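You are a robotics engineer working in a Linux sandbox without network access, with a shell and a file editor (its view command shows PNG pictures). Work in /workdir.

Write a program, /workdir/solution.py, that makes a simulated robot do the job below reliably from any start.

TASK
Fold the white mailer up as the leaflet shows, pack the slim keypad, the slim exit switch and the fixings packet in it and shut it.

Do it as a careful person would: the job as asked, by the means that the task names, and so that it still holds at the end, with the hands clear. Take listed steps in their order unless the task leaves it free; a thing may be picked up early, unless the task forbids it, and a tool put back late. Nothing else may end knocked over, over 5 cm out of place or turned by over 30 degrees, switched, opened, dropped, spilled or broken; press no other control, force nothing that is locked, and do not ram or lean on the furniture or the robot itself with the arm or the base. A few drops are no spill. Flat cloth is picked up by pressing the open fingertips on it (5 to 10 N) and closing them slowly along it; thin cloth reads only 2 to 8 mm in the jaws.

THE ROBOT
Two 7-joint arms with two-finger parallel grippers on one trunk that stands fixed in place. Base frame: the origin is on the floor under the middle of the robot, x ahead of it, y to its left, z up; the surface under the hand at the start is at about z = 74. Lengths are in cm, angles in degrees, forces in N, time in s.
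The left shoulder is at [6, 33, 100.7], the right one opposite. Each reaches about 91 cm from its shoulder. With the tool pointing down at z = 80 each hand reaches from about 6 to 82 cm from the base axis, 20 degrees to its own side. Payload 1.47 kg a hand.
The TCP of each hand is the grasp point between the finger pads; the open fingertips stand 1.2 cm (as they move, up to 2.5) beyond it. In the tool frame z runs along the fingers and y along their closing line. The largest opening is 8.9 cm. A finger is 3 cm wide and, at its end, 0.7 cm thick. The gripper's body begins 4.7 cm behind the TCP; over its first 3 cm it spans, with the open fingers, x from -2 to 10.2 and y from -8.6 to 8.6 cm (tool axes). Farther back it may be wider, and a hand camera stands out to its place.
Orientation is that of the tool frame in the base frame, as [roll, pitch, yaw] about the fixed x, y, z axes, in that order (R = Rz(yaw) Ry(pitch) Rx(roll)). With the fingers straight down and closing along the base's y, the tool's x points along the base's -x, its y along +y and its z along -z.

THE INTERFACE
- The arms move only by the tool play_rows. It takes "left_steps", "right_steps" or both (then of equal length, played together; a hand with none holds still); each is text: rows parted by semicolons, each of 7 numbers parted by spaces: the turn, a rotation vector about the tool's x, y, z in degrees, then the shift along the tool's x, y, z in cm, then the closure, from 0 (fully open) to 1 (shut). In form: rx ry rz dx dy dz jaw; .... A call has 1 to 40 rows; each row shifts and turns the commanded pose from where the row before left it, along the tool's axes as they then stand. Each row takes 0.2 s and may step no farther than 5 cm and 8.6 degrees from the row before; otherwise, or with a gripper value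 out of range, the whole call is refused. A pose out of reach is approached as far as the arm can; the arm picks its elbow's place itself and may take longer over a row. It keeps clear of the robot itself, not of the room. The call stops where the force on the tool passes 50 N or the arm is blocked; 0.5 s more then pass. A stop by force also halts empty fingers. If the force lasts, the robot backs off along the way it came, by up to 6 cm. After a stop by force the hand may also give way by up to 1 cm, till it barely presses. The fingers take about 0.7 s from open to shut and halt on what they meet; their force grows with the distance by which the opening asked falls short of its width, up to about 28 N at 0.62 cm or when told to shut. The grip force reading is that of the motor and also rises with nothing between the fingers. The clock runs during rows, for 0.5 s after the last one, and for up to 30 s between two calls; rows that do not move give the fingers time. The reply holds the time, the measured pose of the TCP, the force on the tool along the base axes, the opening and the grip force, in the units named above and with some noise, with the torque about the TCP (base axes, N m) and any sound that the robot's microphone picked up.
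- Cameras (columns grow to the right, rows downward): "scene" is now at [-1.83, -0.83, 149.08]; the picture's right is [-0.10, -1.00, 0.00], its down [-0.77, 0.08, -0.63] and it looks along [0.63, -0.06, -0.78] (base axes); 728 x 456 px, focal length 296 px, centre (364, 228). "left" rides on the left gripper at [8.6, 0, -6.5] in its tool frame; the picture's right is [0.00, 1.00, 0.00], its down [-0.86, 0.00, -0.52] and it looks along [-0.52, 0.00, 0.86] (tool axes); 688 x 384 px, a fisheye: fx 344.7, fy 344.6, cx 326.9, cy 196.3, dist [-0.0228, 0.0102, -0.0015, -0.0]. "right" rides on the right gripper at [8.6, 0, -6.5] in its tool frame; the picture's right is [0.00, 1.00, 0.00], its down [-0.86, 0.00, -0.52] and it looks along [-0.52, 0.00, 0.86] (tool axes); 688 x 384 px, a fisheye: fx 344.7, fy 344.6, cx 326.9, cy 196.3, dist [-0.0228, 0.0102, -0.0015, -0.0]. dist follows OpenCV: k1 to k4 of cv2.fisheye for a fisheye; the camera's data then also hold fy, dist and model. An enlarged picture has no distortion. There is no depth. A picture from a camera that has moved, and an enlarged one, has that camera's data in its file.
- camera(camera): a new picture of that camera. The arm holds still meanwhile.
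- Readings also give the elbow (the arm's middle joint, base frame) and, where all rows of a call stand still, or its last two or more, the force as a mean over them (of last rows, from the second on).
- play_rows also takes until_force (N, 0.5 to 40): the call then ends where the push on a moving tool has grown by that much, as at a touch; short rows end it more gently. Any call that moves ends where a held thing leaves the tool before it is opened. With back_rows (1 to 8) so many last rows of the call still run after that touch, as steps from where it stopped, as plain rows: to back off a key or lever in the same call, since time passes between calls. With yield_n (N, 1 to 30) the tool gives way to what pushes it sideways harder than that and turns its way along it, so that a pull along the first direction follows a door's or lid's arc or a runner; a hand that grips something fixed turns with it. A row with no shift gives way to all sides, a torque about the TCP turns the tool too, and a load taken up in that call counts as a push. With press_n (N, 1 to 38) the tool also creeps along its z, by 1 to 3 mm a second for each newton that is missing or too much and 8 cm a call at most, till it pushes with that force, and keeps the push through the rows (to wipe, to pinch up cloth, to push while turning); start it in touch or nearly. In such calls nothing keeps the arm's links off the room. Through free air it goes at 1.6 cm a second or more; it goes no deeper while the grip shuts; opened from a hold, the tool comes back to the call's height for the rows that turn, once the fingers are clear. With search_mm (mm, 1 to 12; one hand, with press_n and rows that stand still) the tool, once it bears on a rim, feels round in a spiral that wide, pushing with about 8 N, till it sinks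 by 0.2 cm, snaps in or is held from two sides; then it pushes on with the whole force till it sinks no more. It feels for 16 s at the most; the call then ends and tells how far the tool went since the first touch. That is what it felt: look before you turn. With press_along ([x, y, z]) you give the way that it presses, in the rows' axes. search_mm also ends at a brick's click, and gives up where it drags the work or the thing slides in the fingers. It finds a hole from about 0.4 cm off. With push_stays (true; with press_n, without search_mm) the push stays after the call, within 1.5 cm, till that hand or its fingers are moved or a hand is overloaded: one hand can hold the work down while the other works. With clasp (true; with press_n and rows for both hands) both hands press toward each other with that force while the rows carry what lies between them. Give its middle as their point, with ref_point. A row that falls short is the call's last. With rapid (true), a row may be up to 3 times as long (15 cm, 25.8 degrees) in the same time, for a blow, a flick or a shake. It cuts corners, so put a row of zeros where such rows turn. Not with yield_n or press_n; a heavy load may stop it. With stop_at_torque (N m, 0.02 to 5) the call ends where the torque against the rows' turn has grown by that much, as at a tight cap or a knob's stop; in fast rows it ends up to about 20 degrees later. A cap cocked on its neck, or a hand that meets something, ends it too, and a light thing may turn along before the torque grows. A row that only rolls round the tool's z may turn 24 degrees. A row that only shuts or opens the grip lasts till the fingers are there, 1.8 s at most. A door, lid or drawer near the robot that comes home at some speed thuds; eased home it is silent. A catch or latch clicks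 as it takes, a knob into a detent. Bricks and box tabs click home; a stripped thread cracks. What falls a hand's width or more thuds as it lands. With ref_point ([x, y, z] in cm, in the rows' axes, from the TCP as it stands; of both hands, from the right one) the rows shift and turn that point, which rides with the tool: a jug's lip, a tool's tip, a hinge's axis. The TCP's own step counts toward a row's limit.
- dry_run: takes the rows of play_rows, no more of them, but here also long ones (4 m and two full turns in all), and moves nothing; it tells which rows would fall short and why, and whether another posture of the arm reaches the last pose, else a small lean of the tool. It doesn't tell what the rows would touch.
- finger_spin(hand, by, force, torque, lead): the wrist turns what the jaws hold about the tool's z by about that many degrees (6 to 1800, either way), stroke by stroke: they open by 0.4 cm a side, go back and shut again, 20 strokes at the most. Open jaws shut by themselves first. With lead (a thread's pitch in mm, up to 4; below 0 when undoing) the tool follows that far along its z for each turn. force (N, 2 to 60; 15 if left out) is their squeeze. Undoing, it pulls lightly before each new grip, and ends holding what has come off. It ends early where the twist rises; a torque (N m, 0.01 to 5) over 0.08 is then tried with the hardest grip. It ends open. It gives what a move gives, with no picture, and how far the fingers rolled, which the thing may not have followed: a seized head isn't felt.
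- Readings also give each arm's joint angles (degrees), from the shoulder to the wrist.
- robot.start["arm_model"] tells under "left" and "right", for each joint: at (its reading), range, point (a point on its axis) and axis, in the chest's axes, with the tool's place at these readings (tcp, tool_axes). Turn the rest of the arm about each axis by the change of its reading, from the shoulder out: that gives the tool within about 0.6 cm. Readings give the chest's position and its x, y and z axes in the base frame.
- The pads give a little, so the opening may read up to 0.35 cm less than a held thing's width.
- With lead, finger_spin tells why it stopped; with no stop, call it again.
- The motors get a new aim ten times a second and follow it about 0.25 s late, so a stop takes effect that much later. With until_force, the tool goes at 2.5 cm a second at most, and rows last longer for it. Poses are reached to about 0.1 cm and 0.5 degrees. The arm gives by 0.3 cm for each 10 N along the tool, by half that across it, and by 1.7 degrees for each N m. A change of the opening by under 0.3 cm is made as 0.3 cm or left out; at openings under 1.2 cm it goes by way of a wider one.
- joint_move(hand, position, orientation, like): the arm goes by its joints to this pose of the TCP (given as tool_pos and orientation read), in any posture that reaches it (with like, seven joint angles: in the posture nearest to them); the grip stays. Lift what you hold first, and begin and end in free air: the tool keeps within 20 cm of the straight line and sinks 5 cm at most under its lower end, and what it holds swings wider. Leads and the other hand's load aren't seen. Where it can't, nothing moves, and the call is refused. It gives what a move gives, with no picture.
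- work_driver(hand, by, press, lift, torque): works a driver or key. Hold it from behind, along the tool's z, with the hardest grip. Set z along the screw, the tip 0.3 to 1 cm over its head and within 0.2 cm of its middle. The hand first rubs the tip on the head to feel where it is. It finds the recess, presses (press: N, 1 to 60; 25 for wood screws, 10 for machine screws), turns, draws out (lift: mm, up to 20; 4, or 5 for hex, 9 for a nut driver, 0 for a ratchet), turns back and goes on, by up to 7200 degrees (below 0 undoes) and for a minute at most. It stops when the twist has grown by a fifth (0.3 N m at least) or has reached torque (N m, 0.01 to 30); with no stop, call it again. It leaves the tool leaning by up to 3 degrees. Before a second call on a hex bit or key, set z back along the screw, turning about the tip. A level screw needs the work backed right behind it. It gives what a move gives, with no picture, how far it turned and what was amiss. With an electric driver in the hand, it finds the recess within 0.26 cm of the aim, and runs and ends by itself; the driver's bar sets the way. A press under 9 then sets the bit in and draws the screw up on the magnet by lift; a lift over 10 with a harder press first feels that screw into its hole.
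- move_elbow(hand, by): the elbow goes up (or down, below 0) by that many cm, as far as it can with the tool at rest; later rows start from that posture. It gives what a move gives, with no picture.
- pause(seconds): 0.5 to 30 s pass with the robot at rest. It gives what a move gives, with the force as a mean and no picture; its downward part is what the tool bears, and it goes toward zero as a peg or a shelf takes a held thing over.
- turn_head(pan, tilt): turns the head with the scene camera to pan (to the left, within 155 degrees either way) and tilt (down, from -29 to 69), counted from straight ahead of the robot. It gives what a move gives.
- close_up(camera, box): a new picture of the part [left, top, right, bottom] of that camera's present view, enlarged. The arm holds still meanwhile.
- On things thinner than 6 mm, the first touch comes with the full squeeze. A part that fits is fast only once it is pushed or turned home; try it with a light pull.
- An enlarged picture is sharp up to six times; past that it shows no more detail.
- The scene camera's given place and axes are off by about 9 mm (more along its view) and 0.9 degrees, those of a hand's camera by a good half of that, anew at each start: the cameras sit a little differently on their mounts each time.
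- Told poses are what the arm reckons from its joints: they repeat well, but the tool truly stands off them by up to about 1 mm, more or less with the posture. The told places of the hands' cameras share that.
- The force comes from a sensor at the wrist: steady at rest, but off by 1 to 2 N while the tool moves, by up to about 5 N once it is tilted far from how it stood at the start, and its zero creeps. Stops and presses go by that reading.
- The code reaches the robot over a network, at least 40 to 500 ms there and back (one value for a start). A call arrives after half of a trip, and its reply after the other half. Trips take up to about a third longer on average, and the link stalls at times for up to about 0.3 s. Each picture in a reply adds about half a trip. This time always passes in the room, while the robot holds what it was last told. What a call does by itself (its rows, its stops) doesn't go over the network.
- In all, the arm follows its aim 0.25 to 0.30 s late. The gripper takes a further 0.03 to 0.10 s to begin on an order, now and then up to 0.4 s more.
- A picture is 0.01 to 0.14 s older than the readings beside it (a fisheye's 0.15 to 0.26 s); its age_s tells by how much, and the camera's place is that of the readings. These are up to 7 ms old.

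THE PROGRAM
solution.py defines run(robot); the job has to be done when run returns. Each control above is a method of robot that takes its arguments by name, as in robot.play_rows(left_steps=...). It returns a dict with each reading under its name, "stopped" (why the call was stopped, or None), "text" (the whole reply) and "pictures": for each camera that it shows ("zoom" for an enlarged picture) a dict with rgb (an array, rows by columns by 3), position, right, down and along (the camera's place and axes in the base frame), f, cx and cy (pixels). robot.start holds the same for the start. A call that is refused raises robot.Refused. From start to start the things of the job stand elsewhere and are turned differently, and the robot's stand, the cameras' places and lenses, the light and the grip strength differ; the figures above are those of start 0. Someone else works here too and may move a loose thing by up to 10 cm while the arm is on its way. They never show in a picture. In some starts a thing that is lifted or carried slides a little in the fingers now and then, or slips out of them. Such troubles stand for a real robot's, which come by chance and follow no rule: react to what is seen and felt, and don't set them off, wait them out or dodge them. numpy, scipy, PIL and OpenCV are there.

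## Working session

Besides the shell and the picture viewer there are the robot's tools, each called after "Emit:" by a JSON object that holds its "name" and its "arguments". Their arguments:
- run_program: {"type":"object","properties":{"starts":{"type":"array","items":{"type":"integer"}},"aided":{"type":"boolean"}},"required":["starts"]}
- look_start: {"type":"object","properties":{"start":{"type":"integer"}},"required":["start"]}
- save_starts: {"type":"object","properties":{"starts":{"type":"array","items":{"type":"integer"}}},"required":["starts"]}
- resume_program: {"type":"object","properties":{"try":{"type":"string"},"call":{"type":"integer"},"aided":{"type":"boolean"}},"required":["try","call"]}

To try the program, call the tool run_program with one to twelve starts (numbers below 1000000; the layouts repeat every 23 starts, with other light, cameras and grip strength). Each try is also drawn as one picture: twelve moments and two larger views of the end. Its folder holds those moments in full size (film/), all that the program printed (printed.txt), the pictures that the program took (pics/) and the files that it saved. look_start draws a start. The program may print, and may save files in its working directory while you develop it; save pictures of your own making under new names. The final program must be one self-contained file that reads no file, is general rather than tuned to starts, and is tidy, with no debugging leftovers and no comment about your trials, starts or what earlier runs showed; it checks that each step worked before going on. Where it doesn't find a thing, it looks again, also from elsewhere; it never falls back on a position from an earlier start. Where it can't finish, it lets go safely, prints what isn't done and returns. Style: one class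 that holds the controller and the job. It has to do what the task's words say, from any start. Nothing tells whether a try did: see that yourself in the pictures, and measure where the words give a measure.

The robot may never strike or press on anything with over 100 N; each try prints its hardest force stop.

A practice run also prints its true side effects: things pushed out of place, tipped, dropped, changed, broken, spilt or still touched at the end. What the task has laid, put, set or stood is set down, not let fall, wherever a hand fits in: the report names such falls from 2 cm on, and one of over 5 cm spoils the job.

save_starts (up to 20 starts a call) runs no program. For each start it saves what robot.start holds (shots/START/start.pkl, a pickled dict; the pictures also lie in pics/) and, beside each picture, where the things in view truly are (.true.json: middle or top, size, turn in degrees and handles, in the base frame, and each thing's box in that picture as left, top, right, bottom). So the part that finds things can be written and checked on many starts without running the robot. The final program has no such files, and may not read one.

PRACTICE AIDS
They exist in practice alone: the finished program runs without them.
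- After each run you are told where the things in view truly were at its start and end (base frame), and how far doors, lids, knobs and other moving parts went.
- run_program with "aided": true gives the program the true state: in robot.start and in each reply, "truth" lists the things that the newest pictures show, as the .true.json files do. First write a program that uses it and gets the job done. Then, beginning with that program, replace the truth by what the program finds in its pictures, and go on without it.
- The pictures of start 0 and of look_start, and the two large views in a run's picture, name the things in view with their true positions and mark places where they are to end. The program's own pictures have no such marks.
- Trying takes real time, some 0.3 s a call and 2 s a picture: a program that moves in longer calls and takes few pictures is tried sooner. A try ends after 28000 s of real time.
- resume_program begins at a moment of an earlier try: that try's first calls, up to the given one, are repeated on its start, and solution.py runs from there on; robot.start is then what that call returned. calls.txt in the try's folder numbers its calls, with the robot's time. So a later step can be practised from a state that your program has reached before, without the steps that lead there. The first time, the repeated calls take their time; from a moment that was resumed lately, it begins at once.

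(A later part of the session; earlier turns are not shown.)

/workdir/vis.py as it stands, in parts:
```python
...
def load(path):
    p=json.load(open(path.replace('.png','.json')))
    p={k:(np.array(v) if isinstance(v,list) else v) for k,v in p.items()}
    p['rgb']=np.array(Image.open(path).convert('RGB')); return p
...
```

Emit:
{"name": "run_program", "arguments": {"starts": [1,2,9,14,17,19], "aided": true}}

```text
start 1: the program ran to its end; ended at 1232 s after 486 calls; force stops 0; side effects: none; picture: runs/043_start1/film.png
truly, at the start (base frame, cm): white mailer middle [56.2, 0.9, 74.1], turned 73.0 degrees; slim keypad middle [65.9, 33.1, 74.8], turned 62.0 degrees; white mailer inside top [55.8, 1.1, 74.3], turned 73.0 degrees; slim exit switch middle [47.2, -31.7, 74.8], turned 60.0 degrees; fixings packet middle [57.9, -36.9, 74.8], turned -20.0 degrees; white mailer back wall middle [47.4, 3.6, 74.1], turned to -0.0 degrees (shut 90.0, open 0.0); white mailer right lid wing middle [41.9, 17.2, 74.1], turned to 0.0 degrees (shut 90.0, open 0.0); white mailer lid middle [38.7, 6.2, 74.1], turned to -0.0 degrees (shut 90.0, open 0.0); white mailer right back ear middle [51.2, 15.7, 74.1], turned to 0.0 degrees (shut 90.0, open 0.0); white mailer tuck flap middle [30.4, 8.7, 74.1], turned to -0.0 degrees (shut 90.0, open 0.0); white mailer right outer wall middle [60.1, 13.8, 74.1], turned to 0.0 degrees (shut 90.0, open 0.0); white mailer right wall top middle [61.0, 17.0, 74.1], turned to 0.0 degrees (shut 90.0, open 0.0); white mailer left lid wing middle [35.3, -4.8, 74.1], turned to 0.0 degrees (shut 90.0, open 0.0); white mailer left inner wall middle [50.4, -18.3, 74.1], turned to 0.0 degrees (shut 90.0, open 0.0);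 white mailer left back ear middle [43.9, -8.7, 74.1], turned to 0.0 degrees (shut 90.0, open 0.0); white mailer right inner wall middle [62.0, 20.2, 74.1], turned to 0.0 degrees (shut 90.0, open 0.0)
truly, at the end (base frame, cm): white mailer middle [44.4, -8.6, 74.1], turned -89.0 degrees; slim keypad middle [43.9, -3.0, 75.1], turned -88.0 degrees; white mailer inside top [44.8, -8.6, 74.3], turned -89.0 degrees; fixings packet middle [44.5, -8.6, 75.1], turned 91.0 degrees; white mailer right wall top middle [44.6, -18.6, 80.3], turned to 74.8 degrees (shut 90.0, open 0.0); white mailer right outer wall middle [44.6, -18.9, 77.2], turned to 89.7 degrees (shut 90.0, open 0.0); white mailer right inner wall middle [44.6, -18.2, 77.4], turned to 104.3 degrees (shut 90.0, open 0.0); white mailer right lid wing middle [44.5, -17.8, 77.9], turned to 89.0 degrees (shut 90.0, open 0.0); white mailer right back ear middle [47.9, -18.6, 77.0], turned to 89.6 degrees (shut 90.0, open 0.0)
truly, parts that move: white mailer back wall turns from 90 (shut) to 0 (open) degrees: -0 at the start, -0 to 128.5 on the way, 89.8 at the end; white mailer right lid wing turns from 90 (shut) to 0 (open) degrees: 0 at the start, -2.2 to 150.6 on the way, 89 at the end; white mailer lid turns from 90 (shut) to 0 (open) degrees: -0 at the start, -55.9 to 91 on the way, 89.9 at the end; white mailer right back ear turns from 90 (shut) to 0 (open) degrees: 0 at the start, -1.2 to 141.8 on the way, 89.6 at the end; white mailer tuck flap turns from 90 (shut) to 0 (open) degrees: -0 at the start, -54.1 to 139.1 on the way, 89.7 at the end; white mailer right outer wall turns from 90 (shut) to 0 (open) degrees: 0 at the start, 0 to 90.4 on the way, 89.7 at the end; white mailer right wall top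 turns from 90 (shut) to 0 (open) degrees: 0 at the start, 0 to 77.8 on the way, 74.8 at the end; white mailer left lid wing turns from 90 (shut) to 0 (open) degrees: 0 at the start, 0 to 149.7 on the way, 89 at the end
Setback in rolling the right side in: the side has not rolled in.
Setback in packing the keypad: the thing has slipped from the fingers.
The mailer is folded, packed and shut.

start 2: the program ran to its end; ended at 1157 s after 443 calls; force stops 0; side effects: none; picture: runs/043_start2/film.png
truly, at the start (base frame, cm): white mailer middle [69.4, 21.3, 74.1], turned 83.0 degrees; slim keypad middle [61.7, 49.1, 74.8], turned 101.0 degrees; white mailer inside top [69.0, 21.4, 74.3], turned 83.0 degrees; slim exit switch middle [79.6, -13.9, 74.8], turned 72.0 degrees; fixings packet middle [53.3, -27.4, 74.8], turned -59.0 degrees; white mailer tuck flap middle [42.6, 24.4, 74.1], turned to -0.0 degrees (shut 90.0, open 0.0); white mailer lid middle [51.2, 23.4, 74.1], turned to -0.0 degrees (shut 90.0, open 0.0); white mailer left lid wing middle [49.8, 12.0, 74.1], turned to 0.0 degrees (shut 90.0, open 0.0); white mailer right lid wing middle [52.4, 34.8, 74.1], turned to 0.0 degrees (shut 90.0, open 0.0); white mailer back wall middle [60.2, 22.4, 74.1], turned to -0.0 degrees (shut 90.0, open 0.0); white mailer left back ear middle [58.9, 9.7, 74.1], turned to 0.0 degrees (shut 90.0, open 0.0); white mailer right back ear middle [61.8, 35.0, 74.1], turned to 0.0 degrees (shut 90.0, open 0.0); white mailer left inner wall middle [67.1, 1.3, 74.1], turned to 0.0 degrees (shut 90.0, open 0.0); white mailer left wall top middle [67.4, 4.6, 74.1], turned to 0.0 degrees (shut 90.0, open 0.0); white mailer left outer wall middle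 [67.8, 8.0, 74.1], turned to 0.0 degrees (shut 90.0, open 0.0); white mailer right outer wall middle [70.9, 34.6, 74.1], turned to 0.0 degrees (shut 90.0, open 0.0)
truly, at the end (base frame, cm): white mailer middle [44.1, -8.2, 74.1], turned -91.0 degrees; slim keypad middle [61.7, 49.1, 74.8], turned 101.0 degrees; white mailer inside top [44.5, -8.2, 74.3], turned -91.0 degrees; slim exit switch middle [69.4, -40.3, 74.8], turned 90.0 degrees; fixings packet middle [55.2, -40.3, 74.8], turned 90.0 degrees; white mailer right wall top middle [43.8, -22.7, 79.0], turned to 41.1 degrees (shut 90.0, open 0.0); white mailer right inner wall middle [43.9, -19.9, 80.5], turned to 69.0 degrees (shut 90.0, open 0.0); white mailer right lid wing middle [52.6, -19.9, 86.1], turned to -0.4 degrees (shut 90.0, open 0.0); white mailer right outer wall middle [43.9, -20.6, 76.4], turned to 47.7 degrees (shut 90.0, open 0.0); white mailer right front ear middle [40.0, -18.3, 77.5], turned to 85.6 degrees (shut 90.0, open 0.0); white mailer right back ear middle [48.0, -18.8, 77.5], turned to 78.9 degrees (shut 90.0, open 0.0)
truly, parts that move: white mailer tuck flap turns from 90 (shut) to 0 (open) degrees: -0 at the start, -55.4 to 91.9 on the way, -3.1 at the end; white mailer lid turns from 90 (shut) to 0 (open) degrees: -0 at the start, -1.4 to 9.6 on the way, -1 at the end; white mailer left lid wing turns from 90 (shut) to 0 (open) degrees: 0 at the start, 0 to 0.1 on the way, -0 at the end; white mailer right lid wing turns from 90 (shut) to 0 (open) degrees: 0 at the start, -2.3 to 0.1 on the way, -0.4 at the end; white mailer back wall turns from 90 (shut) to 0 (open) degrees: -0 at the start, -0 to 127.8 on the way, 78.5 at the end; white mailer left back ear turns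 from 90 (shut) to 0 (open) degrees: 0 at the start, -4.1 to 143.1 on the way, 84.6 at the end; white mailer right back ear turns from 90 (shut) to 0 (open) degrees: 0 at the start, -1.2 to 142 on the way, 78.9 at the end; white mailer left inner wall turns from 90 (shut) to 0 (open) degrees: 0 at the start, 0 to 63.3 on the way, 35.1 at the end
Setback in laying out the blank: a pose is out of reach.
Setback in rolling the right side in: the side has not rolled in.
Setback in rolling the left side in: the side has not rolled in.
Setback in rolling the left side in: a side of the box is in the way.
Setback in rolling the left side in: a side of the box is in the way.
Setback in rolling the left side in: a side of the box is in the way.
Setback in rolling the left side in: a side of the box is in the way.
Not done: rolling the left side in, packing the keypad, packing the exit switch, packing the fixings packet, folding the left wing, folding the right wing, folding the tuck flap, shutting the lid, clearing the hands.

start 9: the program ran to its end; ended at 1202 s after 505 calls; force stops 0; side effects: none; picture: runs/043_start9/film.png
truly, at the start (base frame, cm): white mailer middle [61.6, 8.0, 74.1], turned 36.0 degrees; slim keypad middle [57.2, 53.3, 74.8], turned 21.0 degrees; white mailer inside top [61.4, 8.4, 74.3], turned 36.0 degrees; slim exit switch middle [56.5, -31.0, 74.8], turned -2.0 degrees; fixings packet middle [59.2, -14.6, 74.8], turned -76.0 degrees; white mailer left lid wing middle [41.5, 16.1, 74.1], turned to 0.0 degrees (shut 90.0, open 0.0); white mailer lid middle [50.8, 22.8, 74.1], turned to -0.0 degrees (shut 90.0, open 0.0); white mailer left back ear middle [46.0, 7.8, 74.1], turned to 0.0 degrees (shut 90.0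, open 0.0); white mailer tuck flap middle [45.7, 29.8, 74.1], turned to -0.0 degrees (shut 90.0, open 0.0); white mailer back wall middle [56.2, 15.5, 74.1], turned to -0.0 degrees (shut 90.0, open 0.0); white mailer left inner wall middle [45.4, -3.8, 74.1], turned to 0.0 degrees (shut 90.0, open 0.0); white mailer left outer wall middle [50.8, 0.1, 74.1], turned to 0.0 degrees (shut 90.0, open 0.0); white mailer left wall top middle [48.0, -1.9, 74.1], turned to 0.0 degrees (shut 90.0, open 0.0); white mailer right lid wing middle [60.0, 29.6, 74.1], turned to 0.0 degrees (shut 90.0, open 0.0); white mailer left front ear middle [56.7, -6.8, 74.1], turned to -0.0 degrees (shut 90.0, open 0.0); white mailer right back ear middle [66.5, 22.9, 74.1], turned to 0.0 degrees (shut 90.0, open 0.0)
truly, at the end (base frame, cm): white mailer middle [39.2, -24.1, 74.1], turned -88.0 degrees; slim keypad middle [39.4, -20.9, 75.1], turned -88.0 degrees; white mailer inside top [39.6, -24.1, 74.3], turned -88.0 degrees; slim exit switch middle [56.2, -40.3, 74.8], turned 90.0 degrees; fixings packet middle [69.2, -40.3, 74.8], turned 89.0 degrees; white mailer right lid wing middle [46.5, -35.3, 86.3], turned to -0.4 degrees (shut 90.0, open 0.0); white mailer right wall top middle [39.7, -34.2, 80.3], turned to 76.3 degrees (shut 90.0, open 0.0); white mailer right outer wall middle [39.7, -34.5, 77.2], turned to 89.7 degrees (shut 90.0, open 0.0); white mailer right inner wall middle [39.7, -33.8, 77.4], turned to 102.8 degrees (shut 90.0, open 0.0); white mailer right back ear middle [43.2, -34.0, 77.2], turned to 89.5 degrees (shut 90.0, open 0.0); white mailer tuck flap middle [46.6, -23.8, 94.9], turned to -3.3 degrees (shut 90.0, open 0.0); white mailer lid middle [46.0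, -23.9, 86.2], turned to -0.3 degrees (shut 90.0, open 0.0); white mailer front wall middle [33.0, -24.4, 77.2], turned to 88.6 degrees (shut 90.0, open 0.0); white mailer back wall middle [45.5, -23.9, 77.2], turned to 87.2 degrees (shut 90.0, open 0.0); white mailer left wall top middle [38.8, -14.1, 80.2], turned to 92.8 degrees (shut 90.0, open 0.0); white mailer left lid wing middle [45.5, -12.4, 86.3], turned to -0.0 degrees (shut 90.0, open 0.0)
truly, parts that move: white mailer left lid wing turns from 90 (shut) to 0 (open) degrees: 0 at the start, 0 to 0.1 on the way, -0 at the end; white mailer lid turns from 90 (shut) to 0 (open) degrees: -0 at the start, -1.3 to 9.4 on the way, -0.3 at the end; white mailer left back ear turns from 90 (shut) to 0 (open) degrees: 0 at the start, -4.3 to 143.2 on the way, 89.5 at the end; white mailer tuck flap turns from 90 (shut) to 0 (open) degrees: -0 at the start, -55.3 to 93.5 on the way, -3.3 at the end; white mailer back wall turns from 90 (shut) to 0 (open) degrees: -0 at the start, -0 to 128.3 on the way, 87.2 at the end; white mailer left inner wall turns from 90 (shut) to 0 (open) degrees: 0 at the start, 0 to 108.4 on the way, 86.5 at the end; white mailer left outer wall turns from 90 (shut) to 0 (open) degrees: 0 at the start, -3.8 to 90.7 on the way, 89.5 at the end; white mailer left wall top turns from 90 (shut) to 0 (open) degrees: 0 at the start, -0.1 to 99.3 on the way, 92.8 at the end
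Setback in rolling the right side in: the side has not rolled in.
Setback in rolling the left side in: the side has not rolled in.
Setback in rolling the left side in: the right side is not in the fingers.
Setback in rolling the left side in: the side has not rolled in.
Setback in packing the exit switch: a thing lies out of reach.
Setback in packing the exit switch: a thing lies out of reach.
Setback in packing the exit switch: a thing lies out of reach.
Setback in packing the exit switch: a thing lies out of reach.
Setback in packing the exit switch: a thing lies out of reach.
Not done: packing the exit switch, packing the fixings packet, folding the left wing, folding the right wing, folding the tuck flap, shutting the lid, clearing the hands.

start 14: the program ran to its end; ended at 966 s after 400 calls; force stops 0; side effects: none; picture: runs/043_start14/film.png
truly, at the start (base frame, cm): white mailer middle [55.3, -2.8, 74.1], turned -114.0 degrees; slim keypad middle [55.0, 27.3, 74.8], turned -140.0 degrees; white mailer inside top [55.7, -3.0, 74.3], turned -114.0 degrees; slim exit switch middle [45.3, -37.6, 74.8], turned -140.0 degrees; fixings packet middle [87.2, -21.6, 74.8], turned 126.0 degrees; white mailer right inner wall middle [47.0, -21.1, 74.1], turned to 0.0 degrees (shut 90.0, open 0.0); white mailer right wall top middle [48.4, -18.1, 74.1], turned to 0.0 degrees (shut 90.0, open 0.0); white mailer right back ear middle [58.3, -18.2, 74.1], turned to 0.0 degrees (shut 90.0, open 0.0); white mailer right outer wall middle [49.8, -15.0, 74.1], turned to 0.0 degrees (shut 90.0, open 0.0); white mailer left front ear middle [52.3, 12.5, 74.1], turned to -0.0 degrees (shut 90.0, open 0.0); white mailer front wall middle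 [47.0, 1.0, 74.1], turned to 0.0 degrees (shut 90.0, open 0.0); white mailer right lid wing middle [67.3, -20.9, 74.1], turned to 0.0 degrees (shut 90.0, open 0.0); white mailer left outer wall middle [60.9, 9.4, 74.1], turned to 0.0 degrees (shut 90.0, open 0.0); white mailer right front ear middle [41.8, -10.7, 74.1], turned to -0.0 degrees (shut 90.0, open 0.0); white mailer left wall top middle [62.3, 12.5, 74.1], turned to 0.0 degrees (shut 90.0, open 0.0); white mailer left inner wall middle [63.7, 15.5, 74.1], turned to 0.0 degrees (shut 90.0, open 0.0)
truly, at the end (base frame, cm): white mailer middle [43.9, -8.1, 74.1], turned -93.0 degrees; slim keypad middle [55.0, 27.3, 74.8], turned -140.0 degrees; white mailer inside top [44.3, -8.1, 74.3], turned -93.0 degrees; slim exit switch middle [54.1, -40.3, 74.8], turned -90.0 degrees; fixings packet middle [71.8, -39.9, 74.8], turned 103.0 degrees; white mailer right wall top middle [43.1, -22.5, 79.1], turned to 30.5 degrees (shut 90.0, open 0.0); white mailer right inner wall middle [43.2, -19.8, 80.5], turned to 79.1 degrees (shut 90.0, open 0.0); white mailer right lid wing middle [52.6, -20.1, 85.9], turned to 5.6 degrees (shut 90.0, open 0.0); white mailer right outer wall middle [43.2, -20.4, 76.4], turned to 48.5 degrees (shut 90.0, open 0.0); white mailer right front ear middle [39.4, -18.0, 77.5], turned to 85.5 degrees (shut 90.0, open 0.0); white mailer right back ear middle [47.4, -18.6, 77.6], turned to 83.7 degrees (shut 90.0, open 0.0)
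truly, parts that move: white mailer right inner wall turns from 90 (shut) to 0 (open) degrees: 0 at the start, 0 to 137.1 on the way, 79.1 at the end; white mailer right wall top turns from 90 (shut) to 0 (open) degrees: 0 at the start, 0 to 75.5 on the way, 30.5 at the end; white mailer right back ear turns from 90 (shut) to 0 (open) degrees: 0 at the start, -1.1 to 142 on the way, 83.7 at the end; white mailer right outer wall turns from 90 (shut) to 0 (open) degrees: 0 at the start, 0 to 90.5 on the way, 48.5 at the end; white mailer left front ear turns from 90 (shut) to 0 (open) degrees: -0 at the start, -2.6 to 143.9 on the way, 85.1 at the end; white mailer front wall turns from 90 (shut) to 0 (open) degrees: 0 at the start, 0 to 135.7 on the way, 81.1 at the end; white mailer right lid wing turns from 90 (shut) to 0 (open) degrees: 0 at the start, -2.5 to 7.5 on the way, 5.6 at the end; white mailer left outer wall turns from 90 (shut) to 0 (open) degrees: 0 at the start, -2.2 to 0.5 on the way, 0 at the end
Setback in laying out the blank: a thing lies out of reach.
Setback in rolling the right side in: the side has not rolled in.
Setback in rolling the right side in: the rolled side has sprung open.
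Setback in rolling the right side in: a side of the box is in the way.
Setback in rolling the right side in: a side of the box is in the way.
Setback in rolling the right side in: a side of the box is in the way.
Not done: rolling the right side in, raising the left side, rolling the left side in, packing the keypad, packing the exit switch, packing the fixings packet, folding the left wing, folding the right wing, folding the tuck flap, shutting the lid, clearing the hands.

start 17: the program ran to its end; ended at 1222 s after 484 calls; force stops 0; side effects: none; picture: runs/043_start17/film.png
truly, at the start (base frame, cm): white mailer middle [47.4, 4.5, 74.1], turned -79.0 degrees; slim keypad middle [57.8, 43.3, 74.8], turned 155.0 degrees; white mailer inside top [47.8, 4.5, 74.3], turned -79.0 degrees; slim exit switch middle [51.4, -23.8, 74.8], turned -44.0 degrees; fixings packet middle [79.6, -8.2, 74.8], turned 61.0 degrees; white mailer left outer wall middle [44.9, 17.6, 74.1], turned to 0.0 degrees (shut 90.0, open 0.0); white mailer left wall top middle [44.3, 21.0, 74.1], turned to 0.0 degrees (shut 90.0, open 0.0); white mailer left inner wall middle [43.7, 24.2, 74.1], turned to 0.0 degrees (shut 90.0, open 0.0); white mailer left front ear middle [36.1, 15.3, 74.1], turned to -0.0 degrees (shut 90.0, open 0.0); white mailer left back ear middle [54.0, 18.7, 74.1], turned to 0.0 degrees (shut 90.0, open 0.0); white mailer right front ear middle [40.9, -9.7, 74.1], turned to -0.0 degrees (shut 90.0, open 0.0); white mailer front wall middle [38.4, 2.8, 74.1], turned to 0.0 degrees (shut 90.0, open 0.0); white mailer right wall top middle [50.5, -12.0, 74.1], turned to 0.0 degrees (shut 90.0, open 0.0); white mailer right outer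 wall middle [49.9, -8.7, 74.1], turned to 0.0 degrees (shut 90.0, open 0.0); white mailer right inner wall middle [51.2, -15.3, 74.1], turned to 0.0 degrees (shut 90.0, open 0.0); white mailer back wall middle [56.5, 6.2, 74.1], turned to -0.0 degrees (shut 90.0, open 0.0)
truly, at the end (base frame, cm): white mailer middle [44.6, -8.8, 74.1], turned -93.0 degrees; slim keypad middle [44.4, -2.5, 75.1], turned 88.0 degrees; white mailer right wall top middle [44.1, -18.8, 80.4], turned to 71.1 degrees (shut 90.0, open 0.0); white mailer right outer wall middle [44.1, -19.1, 77.2], turned to 89.9 degrees (shut 90.0, open 0.0); white mailer right lid wing middle [44.0, -18.0, 78.2], turned to 88.9 degrees (shut 90.0, open 0.0); white mailer right inner wall middle [44.1, -18.4, 77.5], turned to 107.9 degrees (shut 90.0, open 0.0); white mailer right back ear middle [47.4, -18.9, 77.0], turned to 89.6 degrees (shut 90.0, open 0.0)
truly, parts that move: white mailer left outer wall turns from 90 (shut) to 0 (open) degrees: 0 at the start, -1.8 to 90.5 on the way, 89.6 at the end; white mailer left wall top turns from 90 (shut) to 0 (open) degrees: 0 at the start, -0.3 to 99.5 on the way, 93.3 at the end; white mailer left inner wall turns from 90 (shut) to 0 (open) degrees: 0 at the start, 0 to 99.7 on the way, 86 at the end; white mailer left front ear turns from 90 (shut) to 0 (open) degrees: -0 at the start, -2.4 to 144.6 on the way, 89.8 at the end; white mailer left back ear turns from 90 (shut) to 0 (open) degrees: 0 at the start, -3.7 to 143.6 on the way, 89.8 at the end; white mailer right front ear turns from 90 (shut) to 0 (open) degrees: -0 at the start, -2.4 to 145.4 on the way, 89.6 at the end; white mailer front wall turns from 90 (shut) to 0 (open) degrees: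 0 at the start, 0 to 135.6 on the way, 89.1 at the end; white mailer right wall top turns from 90 (shut) to 0 (open) degrees: 0 at the start, 0 to 74.3 on the way, 71.1 at the end
Setback in rolling the right side in: the side has not rolled in.
Setback in rolling the left side in: the side has not rolled in.
Setback in shutting the lid: the lid stands ajar.
The mailer is folded, packed and shut.

start 19: the program ran to its end; ended at 1225 s after 481 calls; force stops 0; side effects: none; picture: runs/043_start19/film.png
truly, at the start (base frame, cm): white mailer middle [59.2, 21.8, 74.1], turned -175.0 degrees; slim keypad middle [71.5, 46.5, 74.8], turned 103.0 degrees; white mailer inside top [59.3, 21.4, 74.3], turned -175.0 degrees; slim exit switch middle [65.2, -23.3, 74.8], turned -98.0 degrees; fixings packet middle [50.9, -35.5, 74.8], turned 1.0 degrees; white mailer tuck flap middle [61.4, -5.0, 74.1], turned to -0.0 degrees (shut 90.0, open 0.0); white mailer right front ear middle [45.8, 29.8, 74.1], turned to -0.0 degrees (shut 90.0, open 0.0); white mailer right outer wall middle [45.9, 20.8, 74.1], turned to 0.0 degrees (shut 90.0, open 0.0); white mailer right wall top middle [42.5, 20.5, 74.1], turned to 0.0 degrees (shut 90.0, open 0.0); white mailer right inner wall middle [39.2, 20.2, 74.1], turned to 0.0 degrees (shut 90.0, open 0.0); white mailer right lid wing middle [49.3, 2.6, 74.1], turned to 0.0 degrees (shut 90.0, open 0.0); white mailer front wall middle [58.5, 31.0, 74.1], turned to 0.0 degrees (shut 90.0, open 0.0); white mailer right back ear middle [47.3, 11.8, 74.1], turned to 0.0 degrees (shut 90.0, open 0.0); white mailer lid middle [60.7, 3.7, 74.1], turned to -0.0 degrees (shut 90.0, open 0.0); white mailer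 back wall middle [60.0, 12.7, 74.1], turned to -0.0 degrees (shut 90.0, open 0.0); white mailer left front ear middle [71.2, 31.9, 74.1], turned to -0.0 degrees (shut 90.0, open 0.0)
truly, at the end (base frame, cm): white mailer middle [44.6, -7.0, 74.1], turned -93.0 degrees; slim keypad middle [44.3, -0.7, 75.1], turned 86.0 degrees; white mailer right wall top middle [44.0, -17.0, 80.4], turned to 72.4 degrees (shut 90.0, open 0.0); white mailer right outer wall middle [44.0, -17.3, 77.2], turned to 89.8 degrees (shut 90.0, open 0.0); white mailer right lid wing middle [43.8, -16.2, 78.3], turned to 88.9 degrees (shut 90.0, open 0.0); white mailer right inner wall middle [44.0, -16.6, 77.5], turned to 106.6 degrees (shut 90.0, open 0.0); white mailer right back ear middle [47.3, -17.2, 77.0], turned to 89.6 degrees (shut 90.0, open 0.0)
truly, parts that move: white mailer tuck flap turns from 90 (shut) to 0 (open) degrees: -0 at the start, -54 to 139.2 on the way, 93.2 at the end; white mailer right front ear turns from 90 (shut) to 0 (open) degrees: -0 at the start, -0.4 to 144.4 on the way, 89.6 at the end; white mailer right outer wall turns from 90 (shut) to 0 (open) degrees: 0 at the start, 0 to 90.4 on the way, 89.8 at the end; white mailer right wall top turns from 90 (shut) to 0 (open) degrees: 0 at the start, -0.1 to 75.5 on the way, 72.4 at the end; white mailer right inner wall turns from 90 (shut) to 0 (open) degrees: 0 at the start, 0 to 118.6 on the way, 106.6 at the end; white mailer right lid wing turns from 90 (shut) to 0 (open) degrees: 0 at the start, -2.2 to 152.7 on the way, 88.9 at the end; white mailer front wall turns from 90 (shut) to 0 (open) degrees: 0 at the start, 0 to 134.3 on the way, 89.1 at the end; white mailer right back ear turns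 from 90 (shut) to 0 (open) degrees: 0 at the start, -1.2 to 142.5 on the way, 89.6 at the end
Setback in rolling the right side in: the side has not rolled in.
Setback in shutting the lid: the lid stands ajar.
The mailer is folded, packed and shut.
```

```bash
cd /workdir; cat > lg.sh <<'E'
#!/bin/bash
# lg.sh run from-regex to-regex [grep]
cut -d'|' -f1 /workdir/runs/$1/log.txt | sed -n "/$2/,/$3/{p;/$3/q}" | grep -E "${4:-.}" | sed -E 's/ (BW|FW|LBE|LFE|RBE|RFE)=(7|8)[0-9]//g; s/ t[0-9]+ [a-z_]+\// /; s/STOP stopped in row ([0-9]+) .*held thing.*/held\1/' | cut -c1-150
E
chmod +x lg.sh; ./lg.sh 043_start1 'STEP raising the right' 'RETREAT'; ./lg.sh 042_start5 'raise_side:7' 'roll_side:758'
```

```text
STEP raising the right side @ 228
   SEE raise_side:867 measure  err u 0.10 v -0.17 yaw 0.1
230 transfer:434 R[19.6 -0.1 0.8] F[0.0 0.9 0.3] w8.87 g0 M 44.0 -8.1 -89.3 
231 touch:410 R[19.6 -0.1 0.3] F[0.2 0.9 0.1] w8.87 g0 M 44.0 -8.1 -89.3 
232 press:417 R[18.5 -0.2 0.2] F[7.4 -0.6 0.9] w8.87 g1 M 44.0 -8.1 -89.3 
233 swing:759 R[18.2 -0.1 2.5] F[6.2 0.2 1.2] w8.87 g1 M 44.0 -8.1 -89.3 RIW=9 RWT=9 
234 swing:759 R[16.6 -0.1 4.9] F[4.2 0.4 1.8] w8.87 g1 M 44.0 -8.1 -89.2 RIW=24 RWT=23 
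235 wait:339 L[-8.3 1.9 0.2] F[-6.7 -6.1 34.9] w7.68 g18 R[16.6 -0.1 4.9] F[4.2 0.4 1.8] w8.87 g0 M 44.0 -8.1 -89.2 RIW=24 RWT=23 
236 lift_edge:770 R[18.6 -0.1 3.5] F[0.0 0.7 0.0] w8.87 g0 M 44.0 -8.1 -89.3 RIW=9 RWT=9 
237 t613 raise_side:870 R[21.2 -0.2 4.2] F[0.2 1.1 -0.8] w8.87 g0 M 44.0 -8.1 -89.2 RIW=9 RWT=9 
238 t615 raise_side:871 R[17.8 -0.1 4.1] F[0.5 1.2 -0.5] w8.87 g0 M 44.0 -8.1 -89.3 RIW=10 RWT=10 
239 t621 raise_side:872 R[7.3 -0.2 12.9] F[1.3 0.9 0.7] w8.87 g0 M 44.0 -8.1 -89.2 RIW=17 ROW=80 RWT=18 
240 wait:339 L[-8.3 1.9 0.2] F[-6.6 -5.7 34.8] w7.68 g18 R[7.3 -0.3 13.0] F[1.3 1.8 0.2] w8.87 g0 M 44.0 -8.1 -89.2 RIW=16 ROW=82 RWT=16 
241 t629 raise_side:874 R[22.2 -0.1 9.3] F[0.5 1.3 -0.6] w8.87 g0 M 44.0 -8.1 -89.2 RIW=10 ROW=44 RWT=10 
242 t630 raise_side:875 R[26.1 3.0 9.4] F[0.0 1.3 -0.7] w8.87 g0 M 44.0 -8.1 -89.2 RIW=10 RWT=10 
   SEE raise_side:876 measure  err u 0.20 v -0.12 yaw 0.1
   WOOD raise_side:876 1.00
STEP rolling the right side in @ 243
244 back_off:753 L[-8.6 1.8 3.4] F[0.6 0.8 -0.1] w6.95 g0 M 44.0 -8.1 -89.2 RIW=10 RWT=10 held6
245 back_off:753 L[-8.1 1.9 10.0] F[0.6 0.8 -0.2] w6.95 g0 M 44.0 -8.1 -89.3 RIW=10 RWT=10 
246 transfer:434 L[-9.8 -0.2 8.5] F[0.9 0.4 0.3] w4.44 g0 M 44.0 -8.1 -89.2 RIW=10 RWT=10 
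247 pinch:722 L[-9.8 -0.2 4.5] F[0.8 0.5 0.3] w4.44 g0 M 44.0 -8.1 -89.2 RIW=10 RWT=10 
248 pinch:724 L[-10.0 -0.1 1.7] F[0.5 0.4 2.6] w0.32 g25 M 44.0 -8.3 -89.1 RIW=10 RWT=10 
249 touch:410 L[-9.9 -0.1 1.6] F[0.8 0.7 0.2] w0.32 g25 M 44.0 -8.2 -89.0 RIW=10 RWT=10 
250 press:417 L[-9.8 -0.0 0.3] F[-8.3 -4.8 26.4] w0.32 g25 M 44.0 -8.3 -89.1 RIW=10 RWT=10 
251 t648 roll_side:895 R[27.0 -0.1 5.5] F[0.5 1.2 -0.2] w2.75 g0 M 44.0 -8.3 -89.1 RIW=10 RWT=10 
   SEE roll_side:896 measure  err u 0.16 v -0.09 yaw 0.1
   SEE roll_side:897 anchor  err u 0.17 v -0.09 yaw 0.1
253 t650 roll_side:899 R[18.2 -0.2 5.5] F[0.5 1.5 -0.4] w2.75 g0 M 44.0 -8.3 -89.1 RIW=10 ROW=44 RWT=10 
254 t652 roll_side:900 R[12.4 -0.0 6.7] F[1.3 1.8 -0.3] w2.75 g0 M 44.0 -8.3 -89.1 RIW=10 ROW=82 RWT=11 
255 t659 roll_side:901 R[8.7 0.0 4.3] F[6.2 -1.5 11.7] w4.79 g8 M 44.0 -8.3 -89.1 RIW=25 RWT=70 
256 t662 roll_side:902 R[9.0 0.0 0.9] F[11.6 1.8 15.1] w4.91 g12 M 44.1 -8.3 -89.2 RIW=64 RWT=70 
257 t666 roll_side:903 R[9.1 0.0 0.8] F[-2.1 5.1 7.9] w4.85 g13 M 44.0 -8.4 -89.6 RIW=65 ROW=87 RWT=77 
RETREAT Setback('the side has not rolled in')
   SEE fold_sides/raise_side:721 measure  err u 0.01 v -0.00 yaw -0.5
184 transfer:395 R[19.4 -0.0 0.8] F[-0.5 0.2 -0.1] w8.88 g0 M 44.3 -6.2 -90.3 
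185 touch:371 R[19.4 -0.1 0.3] F[-0.3 -0.9 1.5] w8.88 g0 M 44.3 -6.2 -90.3 
186 press:378 R[18.5 -0.0 0.2] F[7.2 -1.0 0.7] w8.88 g1 M 44.3 -6.2 -90.3 
187 swing:628 R[18.1 0.0 2.4] F[6.9 -0.7 0.9] w8.93 g0 M 44.3 -6.2 -90.3 RIW=10 RWT=10 
188 swing:628 R[16.5 0.0 4.8] F[4.1 -1.0 2.2] w8.88 g1 M 44.3 -6.2 -90.3 RIW=34 RWT=15 
189 wait:300 L[-9.3 0.1 0.2] F[-5.2 -6.4 31.2] w5.25 g9 R[16.5 0.0 4.8] F[4.0 -0.8 2.3] w8.88 g0 M 44.3 -6.2 -90.3 RIW=35 RWT=14 
190 lift_edge:639 R[18.4 -0.1 3.6] F[-0.4 0.3 -0.2] w8.88 g0 M 44.3 -6.2 -90.3 RIW=15 
191 raise_side:723 R[21.1 -0.0 4.2] F[-0.8 0.9 -0.4] w8.88 g0 M 44.3 -6.2 -90.3 RIW=15 
192 raise_side:724 R[17.6 -0.1 4.1] F[-0.6 0.5 -0.9] w8.88 g0 M 44.3 -6.2 -90.3 RIW=17 ROW=3 
193 raise_side:725 R[7.2 -0.0 13.0] F[0.1 0.8 0.5] w8.88 g0 M 44.3 -6.2 -90.3 RIW=24 ROW=82 RWT=7 
194 wait:300 L[-9.3 0.1 0.2] F[-5.2 -6.0 31.1] w5.25 g10 R[7.3 -0.0 13.0] F[0.1 0.3 0.1] w8.88 g0 M 44.3 -6.2 -90.2 RIW=23 ROW=82 RWT=6 
195 raise_side:727 R[22.1 -0.1 9.4] F[-1.3 0.4 -0.5] w8.88 g0 M 44.3 -6.2 -90.3 RIW=17 ROW=45 
196 clamp_ears:733 L[-9.4 0.1 0.3] F[0.6 0.8 2.5] w4.91 g1 M 44.3 -6.1 -90.4 RIW=17 ROW=44 held2
197 clamp_ears:734 L[-10.1 0.1 1.6] F[-0.2 0.0 -0.3] w0.32 g25 M 44.3 -6.3 -90.0 RIW=16 ROW=44 
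198 touch:371 L[-10.0 0.1 1.6] F[-0.9 -0.3 0.4] w0.32 g25 M 44.3 -6.2 -90.0 RIW=16 ROW=44 
199 press:378 L[-9.9 0.1 0.3] F[-7.9 -7.1 25.2] w0.32 g25 M 44.3 -6.2 -90.2 RIW=16 ROW=43 
   SEE fold_sides:852 measure  err u 0.07 v 0.08 yaw -0.1
   SEE fold_sides:853 anchor  err u 0.11 v 0.08 yaw -0.1
201 roll_side:754 R[18.1 0.1 5.5] F[-0.9 0.5 -0.6] w2.79 g0 M 44.3 -6.2 -90.3 RIW=16 ROW=46 
202 roll_side:755 R[12.4 0.0 6.7] F[-0.1 0.7 -1.0] w2.75 g0 M 44.3 -6.2 -90.4 RIW=16 ROW=84 
203 roll_side:756 R[8.6 0.1 3.8] F[-1.0 0.2 1.1] w4.41 g0 M 44.3 -6.2 -90.2 RIW=29 RWT=98 
204 roll_side:757 R[8.5 0.1 0.7] F[-2.0 0.6 0.3] w4.16 g1 M 44.3 -6.2 -90.5 RIW=49 RWT=98 
205 roll_side:758 R[9.9 0.1 0.6] F[-0.3 0.2 -0.2] w1.32 g0 M 44.3 -6.3 -90.4 RIW=100 RWT=80 held13
```

```bash
cd /workdir; f(){ cut -d'|' -f1 runs/$1/log.txt | grep -E "^($2) " | sed -E 's/ t[0-9]+ [a-z_]+\// /' | cut -c1-190; }; f 043_start1 '228|242|247|248|249|250|251|253|254|255|256|257'; f 042_start5 '195|197|199|201|202|203|204|205'; python3 - <<'E'
import re
for run in ('043_start1','043_start17','043_start19','042_start5','042_start23'):
    print(run,[re.findall(r' (RWT=\d+|RIW=\d+|LWT=\d+|LIW=\d+)',l) for l in open(f'/workdir/runs/{run}/log.txt') if 'lift_edge/wait' in l][1:])
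E
```

```text
228 back_off:753 R[9.9 -2.5 9.7] F[0.0 0.8 0.1] w4.49 g0 M 44.0 -8.1 -89.4 BW=76 FW=77 LBE=84 LFE=86 RBE=83 RFE=86 
242 t630 raise_side:875 R[26.1 3.0 9.4] F[0.0 1.3 -0.7] w8.87 g0 M 44.0 -8.1 -89.2 BW=76 FW=77 LBE=84 LFE=86 RIW=10 RWT=10 
247 pinch:722 L[-9.8 -0.2 4.5] F[0.8 0.5 0.3] w4.44 g0 M 44.0 -8.1 -89.2 BW=76 FW=77 LBE=84 LFE=86 RIW=10 RWT=10 
248 pinch:724 L[-10.0 -0.1 1.7] F[0.5 0.4 2.6] w0.32 g25 M 44.0 -8.3 -89.1 BW=76 FW=77 RIW=10 RWT=10 
249 touch:410 L[-9.9 -0.1 1.6] F[0.8 0.7 0.2] w0.32 g25 M 44.0 -8.2 -89.0 BW=77 FW=78 RIW=10 RWT=10 
250 press:417 L[-9.8 -0.0 0.3] F[-8.3 -4.8 26.4] w0.32 g25 M 44.0 -8.3 -89.1 RIW=10 RWT=10 
251 t648 roll_side:895 R[27.0 -0.1 5.5] F[0.5 1.2 -0.2] w2.75 g0 M 44.0 -8.3 -89.1 RIW=10 RWT=10 
253 t650 roll_side:899 R[18.2 -0.2 5.5] F[0.5 1.5 -0.4] w2.75 g0 M 44.0 -8.3 -89.1 RBE=87 RIW=10 ROW=44 RWT=10 
254 t652 roll_side:900 R[12.4 -0.0 6.7] F[1.3 1.8 -0.3] w2.75 g0 M 44.0 -8.3 -89.1 RIW=10 ROW=82 RWT=11 
255 t659 roll_side:901 R[8.7 0.0 4.3] F[6.2 -1.5 11.7] w4.79 g8 M 44.0 -8.3 -89.1 RIW=25 RWT=70 
256 t662 roll_side:902 R[9.0 0.0 0.9] F[11.6 1.8 15.1] w4.91 g12 M 44.1 -8.3 -89.2 RIW=64 RWT=70 
257 t666 roll_side:903 R[9.1 0.0 0.8] F[-2.1 5.1 7.9] w4.85 g13 M 44.0 -8.4 -89.6 RIW=65 ROW=87 RWT=77 
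195 raise_side:727 R[22.1 -0.1 9.4] F[-1.3 0.4 -0.5] w8.88 g0 M 44.3 -6.2 -90.3 BW=74 FW=73 LBE=84 LFE=84 RIW=17 ROW=45 
197 clamp_ears:734 L[-10.1 0.1 1.6] F[-0.2 0.0 -0.3] w0.32 g25 M 44.3 -6.3 -90.0 BW=74 FW=73 RIW=16 ROW=44 
199 press:378 L[-9.9 0.1 0.3] F[-7.9 -7.1 25.2] w0.32 g25 M 44.3 -6.2 -90.2 FW=86 RIW=16 ROW=43 
201 roll_side:754 R[18.1 0.1 5.5] F[-0.9 0.5 -0.6] w2.79 g0 M 44.3 -6.2 -90.3 RBE=85 RFE=85 RIW=16 ROW=46 
202 roll_side:755 R[12.4 0.0 6.7] F[-0.1 0.7 -1.0] w2.75 g0 M 44.3 -6.2 -90.4 RIW=16 ROW=84 
203 roll_side:756 R[8.6 0.1 3.8] F[-1.0 0.2 1.1] w4.41 g0 M 44.3 -6.2 -90.2 RIW=29 RWT=98 
204 roll_side:757 R[8.5 0.1 0.7] F[-2.0 0.6 0.3] w4.16 g1 M 44.3 -6.2 -90.5 FW=86 RIW=49 RWT=98 
205 roll_side:758 R[9.9 0.1 0.6] F[-0.3 0.2 -0.2] w1.32 g0 M 44.3 -6.3 -90.4 RIW=100 RWT=80 STOP stopped in row 13 (right hand): the held thing left the tool; the commanded pose is now th 
043_start1 [['RIW=24', 'RWT=23'], ['LIW=32', 'LWT=16', 'RIW=112', 'RWT=68']]
043_start17 [['RIW=33', 'RWT=16'], ['LIW=32', 'LWT=16', 'RIW=112', 'RWT=68']]
043_start19 [['RIW=32', 'RWT=17'], ['LIW=33', 'LWT=15', 'RIW=114', 'RWT=66']]
042_start5 [['RIW=35', 'RWT=14'], ['LIW=29', 'LWT=19', 'RWT=93']]
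042_start23 [['RIW=28', 'RWT=20'], ['LIW=34', 'LWT=16']]
```

```bash
cd /workdir; ./lg.sh 043_start1 'RETREAT' 'STEP raising the left' 'roll_side|press|touch' | tail -32; python3 - <<'E'
import pickle,cv2,numpy as np
P=pickle.load(open('/workdir/runs/043_start1/pics.pkl','rb'))
print([(p[0],p[1][:8]) for p in P if 200<p[0]<360])
E
```

```text
277 t717 roll_side:895 R[26.9 -0.1 5.4] F[0.3 0.9 -0.6] w2.81 g0 M 43.9 -8.3 -89.6 RIW=35 RWT=43 
   SEE roll_side:896 measure  err u 0.22 v -0.11 yaw 0.2
   SEE roll_side:897 anchor  err u 0.12 v -0.11 yaw 0.2
279 t720 roll_side:899 R[18.2 -0.1 5.5] F[0.6 1.4 -0.6] w2.81 g0 M 43.9 -8.4 -89.6 RIW=35 ROW=50 RWT=43 
280 t722 roll_side:900 R[12.2 -0.1 6.7] F[0.7 1.7 -0.7] w2.81 g0 M 43.9 -8.4 -89.6 RIW=35 ROW=62 RWT=45 
281 t728 roll_side:901 R[8.6 -0.0 3.9] F[2.5 0.7 3.3] w4.44 g2 M 43.9 -8.4 -89.6 LBE=93 RIW=70 ROW=87 RWT=59 
282 t731 roll_side:902 R[8.4 -0.1 0.6] F[3.2 2.6 2.3] w4.17 g2 M 43.9 -8.4 -89.5 LBE=93 RIW=85 RWT=61 
283 t734 roll_side:903 R[9.8 -0.1 0.5] F[3.3 1.7 -0.2] w1.39 g2 M 43.9 -8.4 -89.6 LBE=93 LFE=93 RIW=112 RWT=63 
284 t738 roll_side:907 R[10.0 -0.2 0.7] F[3.0 1.2 -0.4] w0.95 g18 M 44.0 -8.4 -89.6 LBE=93 RIW=115 RWT=65 
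285 t743 roll_side:908 R[9.9 -0.3 7.2] F[0.2 0.7 0.0] w0.00 g21 M 44.0 -8.4 -89.5 RIW=105 RLW=-2 RWT=65 
286 touch:410 R[9.9 -0.3 6.7] F[0.4 0.7 -0.3] w0.00 g21 M 44.0 -8.4 -89.5 RIW=102 RLW=-2 RWT=65 
287 press:417 R[9.8 -0.2 6.6] F[1.7 -1.8 11.3] w0.00 g22 M 44.0 -8.4 -89.4 RIW=95 RWT=69 
288 press:417 R[9.8 -0.2 6.5] F[5.7 -5.7 24.8] w0.00 g22 M 44.0 -8.4 -89.5 RWT=72 
289 t749 roll_side:912 R[10.0 -0.2 8.3] F[1.0 0.7 -0.3] w0.00 g22 M 44.0 -8.4 -89.5 RWT=71 
291 pinch:722 R[10.0 -0.1 4.5] F[-0.1 0.8 -0.3] w4.52 g0 M 44.0 -8.4 -89.5 RWT=66 
292 pinch:724 R[10.1 -0.2 0.6] F[1.5 -0.1 -0.2] w0.92 g28 M 44.0 -8.4 -89.5 RIW=114 RWT=66 
293 t760 roll_side:907 R[10.1 -0.2 0.6] F[2.7 1.8 -0.1] w0.92 g18 M 44.0 -8.4 -89.5 RIW=113 RWT=66 
294 t765 roll_side:908 R[9.9 -0.3 7.2] F[0.1 0.9 -0.2] w0.00 g20 M 44.1 -8.4 -89.4 RIW=103 RWT=66 
295 touch:410 R[9.9 -0.3 6.6] F[0.4 1.0 -0.1] w0.00 g20 M 44.1 -8.4 -89.4 RIW=101 RWT=66 
296 press:417 R[9.9 -0.3 6.5] F[1.2 -1.6 11.2] w0.00 g20 M 44.1 -8.4 -89.4 RIW=94 RWT=70 
297 press:417 R[9.8 -0.3 6.5] F[6.4 -6.9 29.2] w0.00 g20 M 44.1 -8.4 -89.4 RIW=87 RWT=74 
298 t772 roll_side:912 R[9.9 -0.3 8.1] F[-0.1 0.8 -0.1] w0.00 g20 M 44.1 -8.4 -89.4 RIW=87 RWT=73 
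300 pinch:722 R[10.0 -0.3 4.5] F[0.2 0.9 -0.2] w4.52 g0 M 44.1 -8.4 -89.4 RIW=87 RWT=68 
301 pinch:724 R[10.0 -0.3 0.6] F[1.5 -0.5 0.0] w0.92 g28 M 44.1 -8.5 -89.4 RIW=113 RWT=67 
302 t782 roll_side:907 R[10.0 -0.3 0.6] F[2.8 1.1 0.1] w0.92 g20 M 44.1 -8.5 -89.4 RIW=113 RWT=67 
303 t788 roll_side:908 R[9.7 -0.4 7.2] F[0.2 1.3 0.3] w0.00 g22 M 44.1 -8.5 -89.4 RIW=102 RWT=67 
304 touch:410 R[9.8 -0.4 6.7] F[0.7 0.9 0.1] w0.00 g23 M 44.1 -8.5 -89.4 RIW=99 RWT=66 
305 press:417 R[9.7 -0.4 6.6] F[2.9 -1.4 11.4] w0.00 g22 M 44.1 -8.5 -89.4 RWT=71 
306 press:417 R[9.7 -0.4 6.5] F[7.9 -7.9 33.8] w0.00 g23 M 44.1 -8.5 -89.4 RIW=87 RWT=74 
307 t794 roll_side:912 R[9.7 -0.4 7.9] F[0.2 1.6 -0.6] w0.00 g23 M 44.1 -8.5 -89.4 RIW=87 RWT=73 
308 t796 roll_side:916 R[24.0 -0.3 14.1] F[0.6 0.8 -0.4] w4.00 g0 M 44.1 -8.5 -89.4 RWT=70 
   SEE roll_side/sees:538 measure  err u 0.13 v -0.10 yaw 0.1
[(202, 'mailer_p'), (209, 'mailer_p'), (219, 'mailer_p'), (229, 'mailer_p'), (243, 'mailer_p'), (252, 'mailer_p'), (270, 'table_pi'), (271, 'mailer_p'), (278, 'mailer_p'), (309, 'mailer_p'), (316, 'mailer_p'), (330, 'mailer_p'), (332, 'mailer_p'), (345, 'mailer_p'), (348, 'mailer_p'), (350, 'table_pi'), (353, 'pick/han')]
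```

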